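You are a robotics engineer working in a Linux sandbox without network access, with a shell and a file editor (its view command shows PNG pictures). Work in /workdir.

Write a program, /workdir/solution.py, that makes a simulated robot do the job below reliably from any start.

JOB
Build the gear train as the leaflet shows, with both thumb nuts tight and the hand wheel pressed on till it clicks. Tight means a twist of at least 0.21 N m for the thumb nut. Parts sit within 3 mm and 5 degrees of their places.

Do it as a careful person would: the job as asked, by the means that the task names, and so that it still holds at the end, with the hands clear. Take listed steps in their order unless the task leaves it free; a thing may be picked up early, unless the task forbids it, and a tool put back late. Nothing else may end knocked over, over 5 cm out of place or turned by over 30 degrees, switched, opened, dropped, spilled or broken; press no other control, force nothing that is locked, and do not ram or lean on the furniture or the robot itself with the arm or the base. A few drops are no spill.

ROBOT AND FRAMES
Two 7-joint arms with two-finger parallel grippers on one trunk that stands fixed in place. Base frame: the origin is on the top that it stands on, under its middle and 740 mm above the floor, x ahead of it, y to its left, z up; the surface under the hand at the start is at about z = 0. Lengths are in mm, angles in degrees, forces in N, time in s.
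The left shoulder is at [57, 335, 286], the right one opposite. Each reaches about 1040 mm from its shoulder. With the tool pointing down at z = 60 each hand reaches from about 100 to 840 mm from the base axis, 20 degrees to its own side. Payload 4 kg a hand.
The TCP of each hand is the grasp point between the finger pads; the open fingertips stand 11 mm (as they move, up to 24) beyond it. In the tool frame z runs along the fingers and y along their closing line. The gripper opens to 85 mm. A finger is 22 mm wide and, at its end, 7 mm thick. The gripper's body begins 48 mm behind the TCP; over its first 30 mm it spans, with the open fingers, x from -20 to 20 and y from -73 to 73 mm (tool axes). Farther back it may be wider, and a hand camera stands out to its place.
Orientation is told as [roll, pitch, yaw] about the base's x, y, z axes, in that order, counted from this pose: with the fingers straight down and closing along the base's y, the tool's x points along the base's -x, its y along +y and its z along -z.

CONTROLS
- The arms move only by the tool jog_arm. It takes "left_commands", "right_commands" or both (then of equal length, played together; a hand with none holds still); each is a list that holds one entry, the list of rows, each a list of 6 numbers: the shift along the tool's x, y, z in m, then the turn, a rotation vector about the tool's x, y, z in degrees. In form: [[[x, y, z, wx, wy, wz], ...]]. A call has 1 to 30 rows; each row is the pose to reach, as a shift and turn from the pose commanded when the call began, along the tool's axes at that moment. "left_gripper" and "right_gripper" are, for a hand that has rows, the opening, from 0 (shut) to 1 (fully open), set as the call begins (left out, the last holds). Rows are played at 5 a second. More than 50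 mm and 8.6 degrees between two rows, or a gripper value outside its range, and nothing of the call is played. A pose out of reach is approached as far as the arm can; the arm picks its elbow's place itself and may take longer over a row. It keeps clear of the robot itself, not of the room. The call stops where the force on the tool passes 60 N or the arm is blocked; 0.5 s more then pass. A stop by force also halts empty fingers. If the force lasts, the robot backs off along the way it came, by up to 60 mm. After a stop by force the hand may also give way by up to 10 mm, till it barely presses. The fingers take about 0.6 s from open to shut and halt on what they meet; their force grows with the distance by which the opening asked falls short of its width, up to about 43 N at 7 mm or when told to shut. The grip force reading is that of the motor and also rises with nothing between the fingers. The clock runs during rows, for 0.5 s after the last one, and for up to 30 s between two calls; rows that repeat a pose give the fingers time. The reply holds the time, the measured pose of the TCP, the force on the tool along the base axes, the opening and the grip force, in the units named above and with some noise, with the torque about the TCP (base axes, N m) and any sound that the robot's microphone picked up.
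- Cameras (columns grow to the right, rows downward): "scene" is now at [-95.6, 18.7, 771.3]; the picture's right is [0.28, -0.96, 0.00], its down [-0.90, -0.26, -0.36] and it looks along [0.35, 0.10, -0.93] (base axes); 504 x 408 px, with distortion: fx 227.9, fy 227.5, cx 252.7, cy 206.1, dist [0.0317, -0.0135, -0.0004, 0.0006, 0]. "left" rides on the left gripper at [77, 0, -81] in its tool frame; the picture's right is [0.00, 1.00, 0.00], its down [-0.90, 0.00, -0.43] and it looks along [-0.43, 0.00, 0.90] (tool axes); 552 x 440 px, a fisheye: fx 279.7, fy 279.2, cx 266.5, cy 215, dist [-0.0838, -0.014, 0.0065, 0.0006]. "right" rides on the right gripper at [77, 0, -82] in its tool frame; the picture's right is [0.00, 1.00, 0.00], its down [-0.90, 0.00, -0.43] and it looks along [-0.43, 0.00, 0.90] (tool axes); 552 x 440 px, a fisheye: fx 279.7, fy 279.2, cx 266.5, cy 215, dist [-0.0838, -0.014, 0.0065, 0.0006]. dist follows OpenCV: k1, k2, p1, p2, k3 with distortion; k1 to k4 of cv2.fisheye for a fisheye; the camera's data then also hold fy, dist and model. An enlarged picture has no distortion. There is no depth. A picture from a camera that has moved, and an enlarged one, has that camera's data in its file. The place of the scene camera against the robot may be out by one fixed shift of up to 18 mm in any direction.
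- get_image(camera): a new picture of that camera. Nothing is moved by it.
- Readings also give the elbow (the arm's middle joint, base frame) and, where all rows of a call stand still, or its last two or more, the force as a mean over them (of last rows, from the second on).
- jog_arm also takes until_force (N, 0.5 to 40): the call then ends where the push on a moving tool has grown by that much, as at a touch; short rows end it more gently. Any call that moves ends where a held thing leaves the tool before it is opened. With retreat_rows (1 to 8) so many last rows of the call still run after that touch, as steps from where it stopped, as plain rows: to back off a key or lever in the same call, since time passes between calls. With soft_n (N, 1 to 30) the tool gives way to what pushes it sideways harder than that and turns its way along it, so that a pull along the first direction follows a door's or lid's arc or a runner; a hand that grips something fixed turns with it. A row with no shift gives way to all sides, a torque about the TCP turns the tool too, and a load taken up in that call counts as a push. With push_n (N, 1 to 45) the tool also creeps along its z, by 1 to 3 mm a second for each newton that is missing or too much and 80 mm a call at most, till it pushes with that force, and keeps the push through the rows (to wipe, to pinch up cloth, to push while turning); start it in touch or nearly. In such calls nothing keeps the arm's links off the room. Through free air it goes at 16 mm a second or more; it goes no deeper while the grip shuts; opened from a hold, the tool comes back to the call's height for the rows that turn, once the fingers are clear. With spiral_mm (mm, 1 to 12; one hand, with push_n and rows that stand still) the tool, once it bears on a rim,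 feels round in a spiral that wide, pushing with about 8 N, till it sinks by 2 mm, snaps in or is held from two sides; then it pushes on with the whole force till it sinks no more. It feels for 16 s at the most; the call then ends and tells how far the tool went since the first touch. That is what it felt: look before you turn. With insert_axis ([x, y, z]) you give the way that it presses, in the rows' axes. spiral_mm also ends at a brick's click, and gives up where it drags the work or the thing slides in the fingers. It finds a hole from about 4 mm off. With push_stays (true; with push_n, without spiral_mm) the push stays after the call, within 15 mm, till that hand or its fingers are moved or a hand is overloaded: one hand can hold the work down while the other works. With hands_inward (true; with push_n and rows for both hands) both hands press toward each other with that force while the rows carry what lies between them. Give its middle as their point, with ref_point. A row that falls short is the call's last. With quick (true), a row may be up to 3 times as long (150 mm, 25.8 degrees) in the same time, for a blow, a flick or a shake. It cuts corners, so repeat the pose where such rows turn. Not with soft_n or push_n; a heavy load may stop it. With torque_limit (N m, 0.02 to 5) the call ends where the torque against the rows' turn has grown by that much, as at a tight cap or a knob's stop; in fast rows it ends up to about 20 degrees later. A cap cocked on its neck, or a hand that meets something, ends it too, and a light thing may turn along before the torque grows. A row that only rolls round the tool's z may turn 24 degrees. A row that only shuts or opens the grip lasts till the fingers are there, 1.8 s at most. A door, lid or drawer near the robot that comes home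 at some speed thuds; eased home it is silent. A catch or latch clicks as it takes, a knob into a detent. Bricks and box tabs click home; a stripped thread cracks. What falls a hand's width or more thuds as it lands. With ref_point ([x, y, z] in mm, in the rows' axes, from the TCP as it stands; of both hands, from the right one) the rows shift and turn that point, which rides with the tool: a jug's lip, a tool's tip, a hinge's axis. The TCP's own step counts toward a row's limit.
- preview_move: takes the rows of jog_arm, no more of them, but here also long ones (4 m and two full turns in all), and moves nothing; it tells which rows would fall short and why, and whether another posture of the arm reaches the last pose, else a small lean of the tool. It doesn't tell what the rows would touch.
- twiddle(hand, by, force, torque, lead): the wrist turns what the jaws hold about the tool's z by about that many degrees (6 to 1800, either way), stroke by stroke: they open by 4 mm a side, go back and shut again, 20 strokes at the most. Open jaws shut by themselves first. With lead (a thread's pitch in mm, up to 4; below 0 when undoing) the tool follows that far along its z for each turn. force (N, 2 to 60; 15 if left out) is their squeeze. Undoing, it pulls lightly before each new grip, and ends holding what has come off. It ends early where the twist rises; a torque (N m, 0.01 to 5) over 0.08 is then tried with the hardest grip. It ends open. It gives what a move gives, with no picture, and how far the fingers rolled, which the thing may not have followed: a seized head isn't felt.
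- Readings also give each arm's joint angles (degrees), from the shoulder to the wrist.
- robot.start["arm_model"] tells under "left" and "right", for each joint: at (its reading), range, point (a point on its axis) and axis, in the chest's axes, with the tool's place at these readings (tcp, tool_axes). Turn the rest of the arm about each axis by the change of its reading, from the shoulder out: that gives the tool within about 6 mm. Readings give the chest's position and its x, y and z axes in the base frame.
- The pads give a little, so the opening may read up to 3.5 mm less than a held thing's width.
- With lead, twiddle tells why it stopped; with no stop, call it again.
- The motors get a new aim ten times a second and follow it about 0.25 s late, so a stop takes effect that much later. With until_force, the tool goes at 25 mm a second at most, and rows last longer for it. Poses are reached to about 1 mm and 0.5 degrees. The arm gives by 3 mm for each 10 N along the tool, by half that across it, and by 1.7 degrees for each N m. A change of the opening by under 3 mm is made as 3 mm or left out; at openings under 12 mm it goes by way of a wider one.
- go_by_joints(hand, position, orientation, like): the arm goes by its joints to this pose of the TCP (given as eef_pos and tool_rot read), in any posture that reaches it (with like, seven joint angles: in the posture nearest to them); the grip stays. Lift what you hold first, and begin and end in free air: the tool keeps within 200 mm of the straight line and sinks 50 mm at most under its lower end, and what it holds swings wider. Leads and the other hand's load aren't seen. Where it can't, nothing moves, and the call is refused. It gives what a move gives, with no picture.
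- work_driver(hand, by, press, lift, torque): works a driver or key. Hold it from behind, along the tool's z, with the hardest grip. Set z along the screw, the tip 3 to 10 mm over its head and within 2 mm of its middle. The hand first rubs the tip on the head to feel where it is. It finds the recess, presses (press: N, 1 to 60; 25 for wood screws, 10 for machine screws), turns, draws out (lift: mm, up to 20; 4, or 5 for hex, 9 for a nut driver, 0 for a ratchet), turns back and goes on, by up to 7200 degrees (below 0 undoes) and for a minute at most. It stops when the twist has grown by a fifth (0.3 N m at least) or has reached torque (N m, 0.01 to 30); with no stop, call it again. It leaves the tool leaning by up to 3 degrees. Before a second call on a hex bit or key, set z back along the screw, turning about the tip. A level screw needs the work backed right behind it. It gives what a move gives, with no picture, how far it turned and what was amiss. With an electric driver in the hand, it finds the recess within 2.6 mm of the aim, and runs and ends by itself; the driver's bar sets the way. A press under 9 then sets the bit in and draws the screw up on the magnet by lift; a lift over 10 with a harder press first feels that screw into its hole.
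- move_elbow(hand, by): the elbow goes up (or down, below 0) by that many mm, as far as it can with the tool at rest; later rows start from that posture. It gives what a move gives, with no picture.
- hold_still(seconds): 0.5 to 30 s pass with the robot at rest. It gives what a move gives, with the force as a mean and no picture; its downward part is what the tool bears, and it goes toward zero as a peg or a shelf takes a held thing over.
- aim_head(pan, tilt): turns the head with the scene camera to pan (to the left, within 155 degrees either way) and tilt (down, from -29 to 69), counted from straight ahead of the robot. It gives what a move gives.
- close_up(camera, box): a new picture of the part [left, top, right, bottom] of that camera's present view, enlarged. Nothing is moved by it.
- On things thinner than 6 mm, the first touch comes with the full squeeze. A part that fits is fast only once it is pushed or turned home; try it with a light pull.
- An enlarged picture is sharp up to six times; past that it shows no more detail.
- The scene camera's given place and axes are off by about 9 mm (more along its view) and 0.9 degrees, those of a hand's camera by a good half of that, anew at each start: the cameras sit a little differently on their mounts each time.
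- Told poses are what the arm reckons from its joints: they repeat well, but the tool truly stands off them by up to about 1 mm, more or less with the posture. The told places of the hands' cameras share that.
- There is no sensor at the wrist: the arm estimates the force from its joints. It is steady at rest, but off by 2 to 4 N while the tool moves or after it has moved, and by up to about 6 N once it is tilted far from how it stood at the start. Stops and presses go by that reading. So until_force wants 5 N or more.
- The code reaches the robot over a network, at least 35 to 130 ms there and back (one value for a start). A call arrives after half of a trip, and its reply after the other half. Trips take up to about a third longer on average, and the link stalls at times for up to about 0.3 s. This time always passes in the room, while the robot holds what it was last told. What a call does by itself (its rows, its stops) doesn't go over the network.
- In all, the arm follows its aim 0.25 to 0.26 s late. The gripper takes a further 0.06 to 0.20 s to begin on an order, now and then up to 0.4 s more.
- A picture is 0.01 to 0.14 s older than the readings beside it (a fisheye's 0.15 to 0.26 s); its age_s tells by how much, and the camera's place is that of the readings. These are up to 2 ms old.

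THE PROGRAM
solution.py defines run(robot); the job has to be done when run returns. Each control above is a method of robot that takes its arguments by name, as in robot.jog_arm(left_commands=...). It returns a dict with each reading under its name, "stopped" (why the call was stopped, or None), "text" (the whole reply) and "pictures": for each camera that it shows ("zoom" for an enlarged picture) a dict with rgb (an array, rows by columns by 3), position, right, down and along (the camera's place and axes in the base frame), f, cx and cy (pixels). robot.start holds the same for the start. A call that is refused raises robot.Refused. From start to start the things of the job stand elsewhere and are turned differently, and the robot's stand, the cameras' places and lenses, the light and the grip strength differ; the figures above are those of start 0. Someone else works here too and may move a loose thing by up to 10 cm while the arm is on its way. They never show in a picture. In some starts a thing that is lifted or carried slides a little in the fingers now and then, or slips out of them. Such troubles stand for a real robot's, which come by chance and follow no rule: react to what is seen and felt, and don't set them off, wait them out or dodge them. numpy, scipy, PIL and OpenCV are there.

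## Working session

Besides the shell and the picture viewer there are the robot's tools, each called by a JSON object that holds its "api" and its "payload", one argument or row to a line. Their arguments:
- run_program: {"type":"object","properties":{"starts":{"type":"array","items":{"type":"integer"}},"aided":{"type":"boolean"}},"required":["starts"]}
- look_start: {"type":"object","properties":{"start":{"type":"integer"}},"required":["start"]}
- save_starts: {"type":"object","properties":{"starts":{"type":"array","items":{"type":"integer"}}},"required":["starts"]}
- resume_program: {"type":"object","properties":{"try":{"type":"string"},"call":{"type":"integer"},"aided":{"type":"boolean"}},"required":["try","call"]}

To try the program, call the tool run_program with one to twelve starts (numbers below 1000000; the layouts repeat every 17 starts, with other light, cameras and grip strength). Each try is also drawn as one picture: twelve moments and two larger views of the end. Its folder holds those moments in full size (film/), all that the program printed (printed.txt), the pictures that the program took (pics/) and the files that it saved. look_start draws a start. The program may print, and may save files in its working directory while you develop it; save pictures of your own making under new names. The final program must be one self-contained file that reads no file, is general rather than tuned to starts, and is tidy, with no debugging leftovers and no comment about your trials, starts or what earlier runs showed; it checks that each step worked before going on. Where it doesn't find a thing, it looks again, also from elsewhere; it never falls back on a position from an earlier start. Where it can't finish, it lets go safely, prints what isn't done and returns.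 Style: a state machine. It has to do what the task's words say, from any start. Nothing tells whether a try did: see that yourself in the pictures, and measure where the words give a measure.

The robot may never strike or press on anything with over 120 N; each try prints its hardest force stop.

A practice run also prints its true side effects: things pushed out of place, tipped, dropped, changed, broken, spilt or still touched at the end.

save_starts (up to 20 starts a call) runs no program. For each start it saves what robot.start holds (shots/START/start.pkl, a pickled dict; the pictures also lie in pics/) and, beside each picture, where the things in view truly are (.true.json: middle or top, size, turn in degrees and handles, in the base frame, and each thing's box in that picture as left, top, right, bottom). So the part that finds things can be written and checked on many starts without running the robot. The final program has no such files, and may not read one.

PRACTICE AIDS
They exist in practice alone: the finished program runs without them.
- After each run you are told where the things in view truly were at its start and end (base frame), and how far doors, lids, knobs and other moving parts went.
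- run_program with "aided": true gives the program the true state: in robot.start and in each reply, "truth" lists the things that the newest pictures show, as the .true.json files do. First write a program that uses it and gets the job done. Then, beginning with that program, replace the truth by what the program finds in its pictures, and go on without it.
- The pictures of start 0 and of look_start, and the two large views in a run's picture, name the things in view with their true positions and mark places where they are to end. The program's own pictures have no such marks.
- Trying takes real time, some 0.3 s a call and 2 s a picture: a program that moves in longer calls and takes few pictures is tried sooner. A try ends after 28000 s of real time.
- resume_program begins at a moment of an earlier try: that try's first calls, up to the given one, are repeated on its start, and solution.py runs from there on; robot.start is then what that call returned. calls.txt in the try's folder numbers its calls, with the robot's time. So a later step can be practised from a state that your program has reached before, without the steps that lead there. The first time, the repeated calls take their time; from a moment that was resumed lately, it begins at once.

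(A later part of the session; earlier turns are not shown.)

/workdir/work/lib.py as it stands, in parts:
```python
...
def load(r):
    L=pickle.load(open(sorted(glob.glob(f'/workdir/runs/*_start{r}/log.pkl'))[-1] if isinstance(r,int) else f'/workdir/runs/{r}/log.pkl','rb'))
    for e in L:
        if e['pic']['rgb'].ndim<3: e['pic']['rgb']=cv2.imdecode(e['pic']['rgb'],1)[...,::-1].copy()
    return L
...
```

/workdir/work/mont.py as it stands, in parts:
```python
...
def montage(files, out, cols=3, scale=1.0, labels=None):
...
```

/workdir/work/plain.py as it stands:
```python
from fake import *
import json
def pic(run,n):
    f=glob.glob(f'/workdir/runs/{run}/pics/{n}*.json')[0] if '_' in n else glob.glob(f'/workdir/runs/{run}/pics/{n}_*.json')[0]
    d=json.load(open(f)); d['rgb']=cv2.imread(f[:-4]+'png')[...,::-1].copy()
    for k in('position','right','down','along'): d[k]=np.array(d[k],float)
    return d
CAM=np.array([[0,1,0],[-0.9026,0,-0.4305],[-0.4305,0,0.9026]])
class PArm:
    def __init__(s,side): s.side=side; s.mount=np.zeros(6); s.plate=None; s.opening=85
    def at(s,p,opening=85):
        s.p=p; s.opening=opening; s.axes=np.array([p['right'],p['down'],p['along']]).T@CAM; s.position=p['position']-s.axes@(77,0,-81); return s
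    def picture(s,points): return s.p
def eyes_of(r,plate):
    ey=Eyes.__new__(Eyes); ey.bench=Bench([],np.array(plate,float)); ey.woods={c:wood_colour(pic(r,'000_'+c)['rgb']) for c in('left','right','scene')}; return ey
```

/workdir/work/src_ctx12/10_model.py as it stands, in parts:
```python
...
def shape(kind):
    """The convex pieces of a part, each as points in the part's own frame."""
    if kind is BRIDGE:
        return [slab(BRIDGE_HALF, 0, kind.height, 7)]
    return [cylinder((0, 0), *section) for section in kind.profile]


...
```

View /workdir/runs/043_start296/film.png

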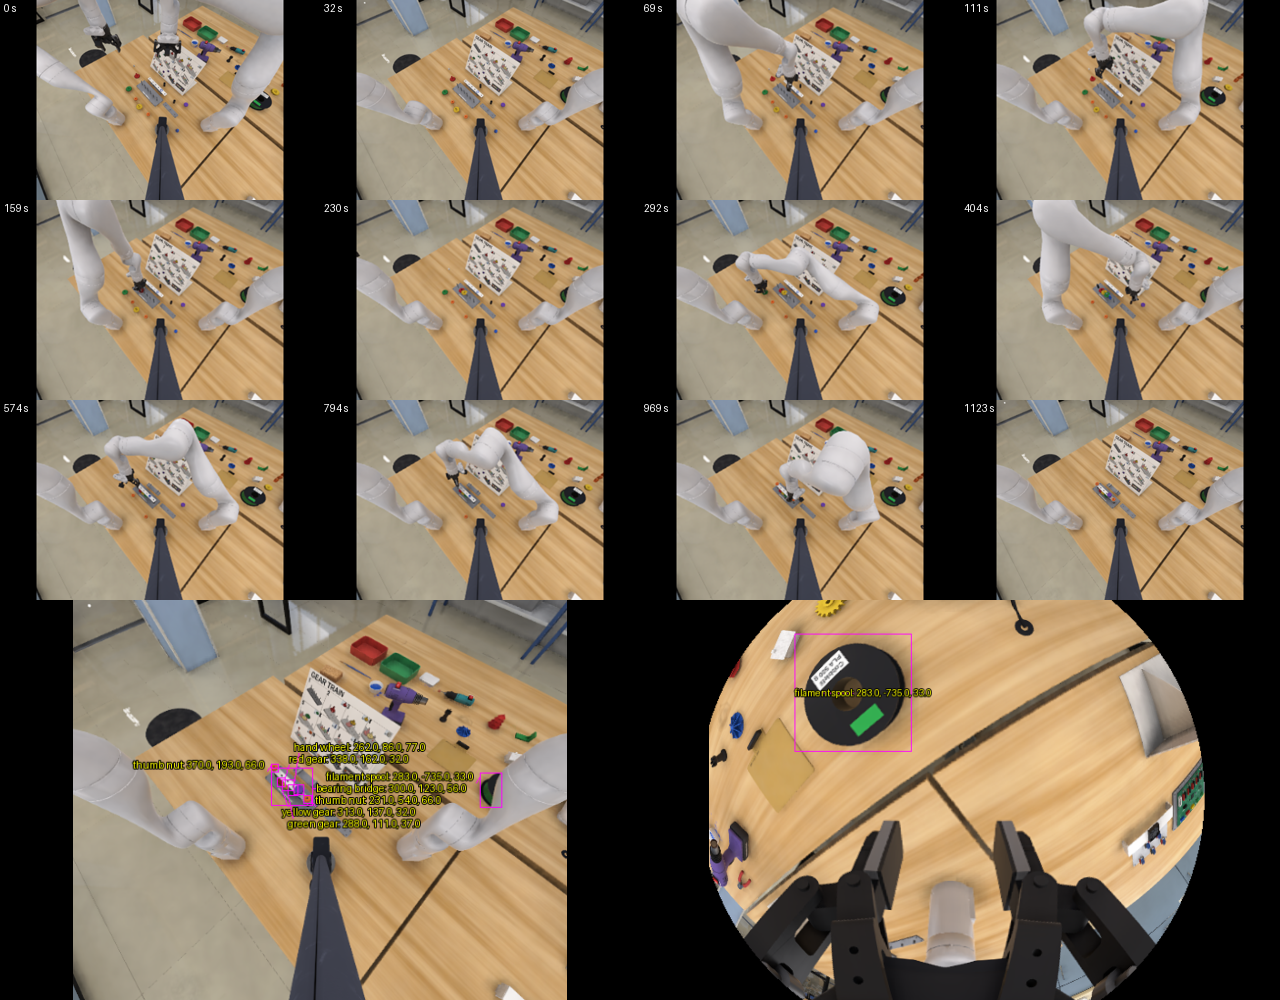

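```bash
cd /workdir/work; cat > t_end.py <<'E'
from plain import *
import re
def fitin(im,w=300,h=240):
    k=min(w/im.shape[1],h/im.shape[0]); o=np.zeros((h,w,3),np.uint8); s=cv2.resize(im,None,fx=k,fy=k,interpolation=cv2.INTER_AREA)[:h,:w]; o[:s.shape[0],:s.shape[1]]=s; return o
ims=[];labs=[]
for s in sys.argv[2:]:
    r=f'{sys.argv[1]}_start{s}'; calls=[l.split() for l in open(f'/workdir/runs/{r}/calls.txt') if l[0].isdigit()]
    first=next(i for i,c in enumerate(calls) if c[-1]=='twiddle'); n=sum(c[-1]=='close_up' for c in calls[:first])
    Z=sorted(glob.glob(f'/workdir/runs/{r}/pics/*_zoom.png'))[:n]
    best=None
    for f in Z[::-1][:30]:
        im=cv2.imread(f); hsv=cv2.cvtColor(im,cv2.COLOR_BGR2HSV); d=json.load(open(f[:-3]+'json'))
        white=((hsv[...,1]<50)&(hsv[...,2]>170)).mean()
        if d['position'][2]<300 and white>0.03 and d['f']<420: best=f; break
    ims.append(fitin(cv2.imread(best),400,320)); labs.append(f'{s} {best[-12:-9]}')
montage(ims,'/workdir/work/m.png',4,1,labs)
E
python3 t_end.py 043 286 288 296 297
```

```text
(no output)
```

View /workdir/work/m.png

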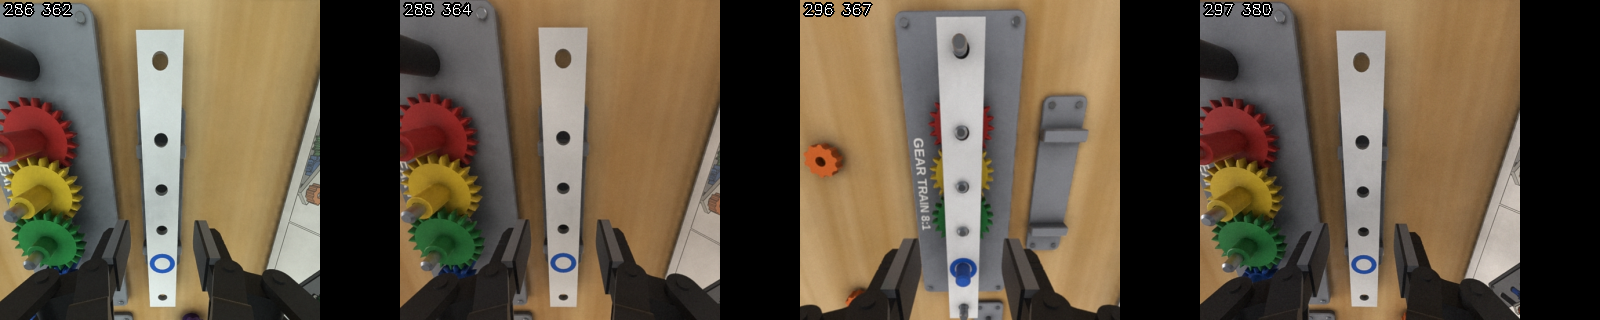

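```bash
cd /workdir/work; cat > t_seq.py <<'E'
from plain import *
def fitin(im,w=300,h=240):
    k=min(w/im.shape[1],h/im.shape[0]); o=np.zeros((h,w,3),np.uint8); s=cv2.resize(im,None,fx=k,fy=k,interpolation=cv2.INTER_AREA)[:h,:w]; o[:s.shape[0],:s.shape[1]]=s; return o
ims=[];labs=[]
for a in sys.argv[3:]:
    s,lo,hi=a.split(':')
    for f in sorted(glob.glob(f'/workdir/runs/{sys.argv[1]}_start{s}/pics/*_zoom.png')):
        n=int(f.split('/')[-1].split('_')[0]); d=json.load(open(f[:-3]+'json'))
        if int(lo)<=n<=int(hi) and d['position'][2]<500: ims.append(fitin(cv2.imread(f),220,200)); labs.append(f'{s} {n}'); print(s,n,np.round(d['position']).tolist(),end='; ')
montage(ims,'/workdir/work/m.png',int(sys.argv[2]),1,labs)
E
python3 t_seq.py 043 7 286:345:356 288:345:358 297:360:374 286:380:500 296:370:480 293:70:125
```

```text
286 384 [354.0, 178.0, 218.0]; 286 390 [291.0, 302.0, 208.0]; 286 394 [290.0, 302.0, 152.0]; 286 418 [360.0, 246.0, 208.0]; 286 422 [339.0, 302.0, 208.0]; 286 426 [284.0, 280.0, 208.0]; 286 433 [302.0, 338.0, 208.0]; 286 437 [301.0, 338.0, 152.0]; 286 466 [383.0, 116.0, 218.0]; 286 473 [130.0, 253.0, 208.0]; 286 477 [126.0, 252.0, 151.0]; 296 373 [253.0, 303.0, 207.0]; 296 377 [253.0, 302.0, 151.0]; 296 401 [332.0, 213.0, 208.0]; 296 405 [311.0, 268.0, 208.0]; 296 409 [255.0, 247.0, 208.0]; 296 417 [256.0, 297.0, 207.0]; 296 421 [255.0, 298.0, 151.0]; 296 450 [394.0, 120.0, 218.0]; 296 457 [113.0, 188.0, 209.0]; 296 461 [112.0, 188.0, 151.0]; 293 74 [311.0, -142.0, 259.0]; 293 78 [273.0, -164.0, 209.0]; 293 105 [236.0, -294.0, 211.0]; 293 110 [235.0, -294.0, 158.0]; 293 124 [317.0, -212.0, 209.0]; 
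```

View /workdir/work/m.png

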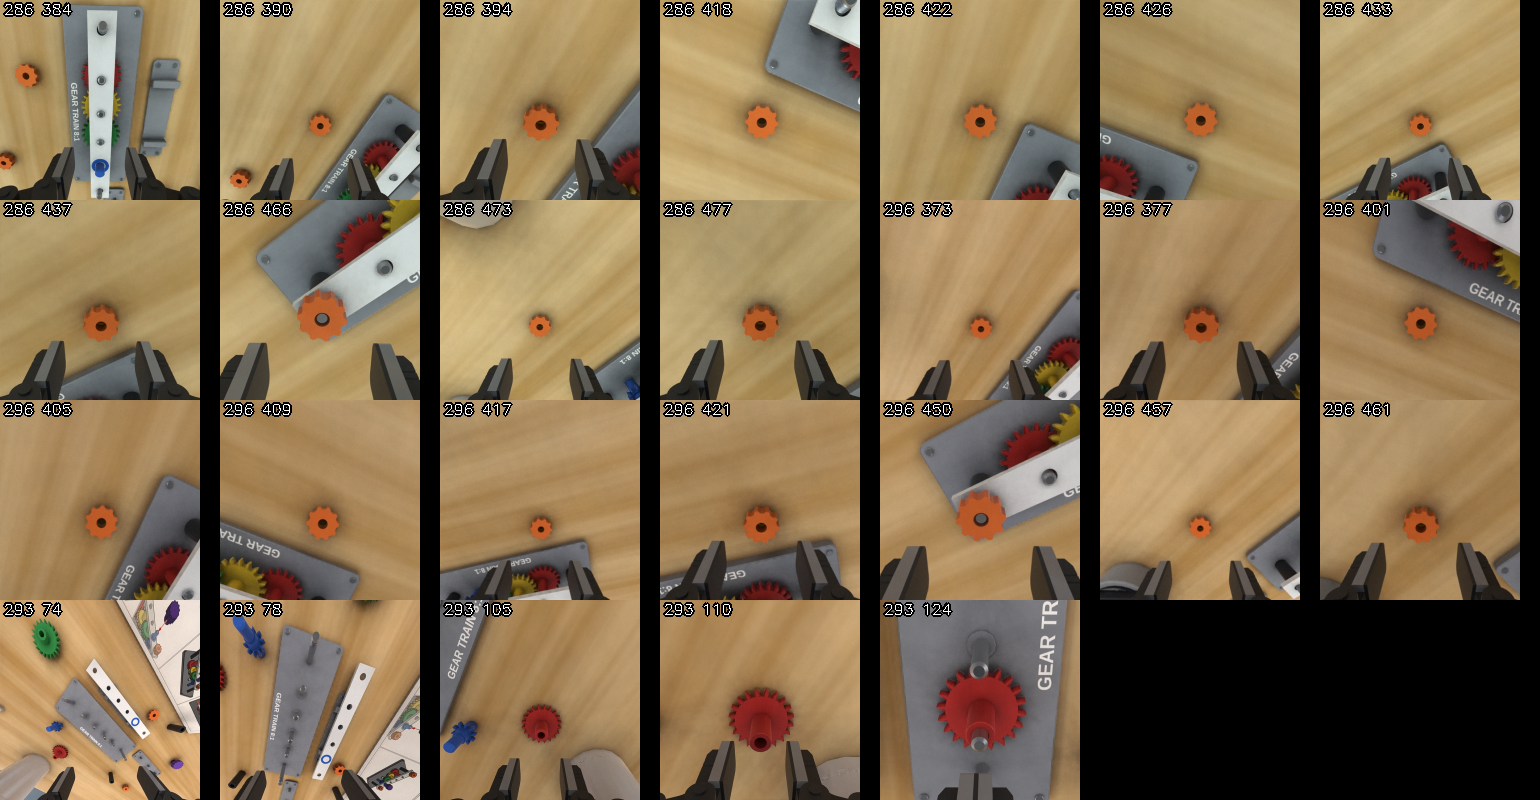

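```bash
cd /workdir/work; python3 t_seq.py 043 6 286:325:344 288:325:346 297:340:364 286:505:507 286:535:545 288:500:515 297:505:530; cmp ../solution.py final_v4.py && echo same; cmp ../solution.py ../runs/043_start297/solution.py && echo same-as-run
```

```text
286 326 [104.0, -230.0, 162.0]; 286 341 [178.0, 1.0, 210.0]; 288 326 [207.0, -231.0, 209.0]; 288 330 [206.0, -233.0, 160.0]; 288 344 [176.0, 70.0, 208.0]; 297 340 [150.0, -247.0, 210.0]; 297 344 [150.0, -247.0, 161.0]; 297 359 [177.0, 2.0, 210.0]; 286 506 [250.0, -20.0, 218.0]; 286 538 [318.0, 139.0, 218.0]; 288 506 [316.0, 210.0, 218.0]; 297 519 [208.0, 32.0, 220.0]; same
same-as-run
```

View /workdir/work/m.png

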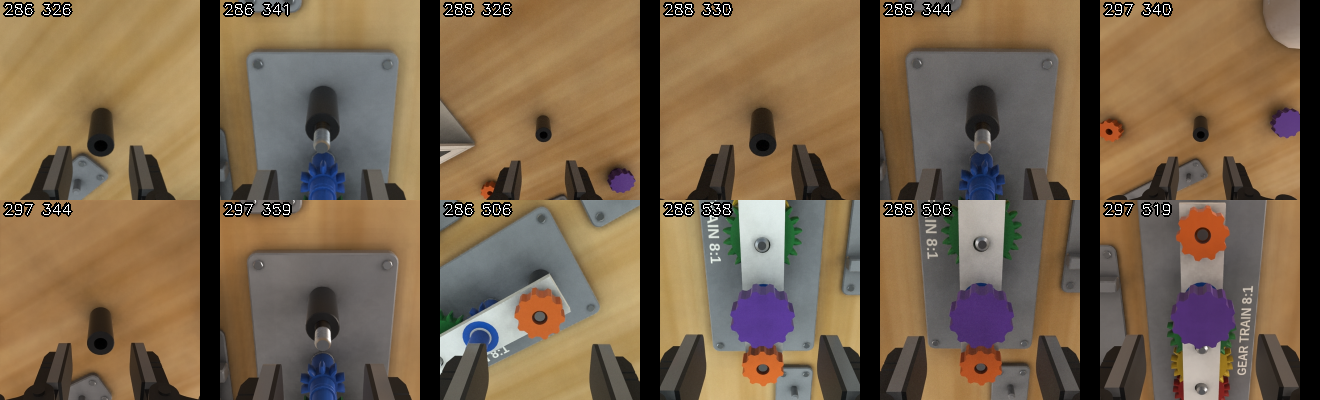

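```bash
cd /workdir; ls runs | sed 's/_start/ /' | awk '{a[$1]=a[$1]" "$2} END{for(k in a) print k":"a[k]}' | sort | sed -n '1,11p;28,30p'; for r in runs/00[1-9]_*; do echo $r $(wc -l < $r/solution.py) $(wc -l < $r/calls.txt); done; python3 -m pyflakes solution.py; cmp solution.py runs/043_start297/solution.py && echo final-is-last-run
```

```text
002: 3
003: 3
004: 3
005: 3
006: 3
007: 3
008: 12
009: 12
010: 13 15 29 30 32 46
011: 47
012: 47
030: 184
031: 187
032: 189 190 191 192
runs/002_start3 18 8
runs/003_start3 21 25
runs/004_start3 68 40
runs/005_start3 98 77
runs/006_start3 88 676
runs/007_start3 94 33
runs/008_start12 139 190
runs/009_start12 88 70
final-is-last-run
python3.13: No module named pyflakes
```

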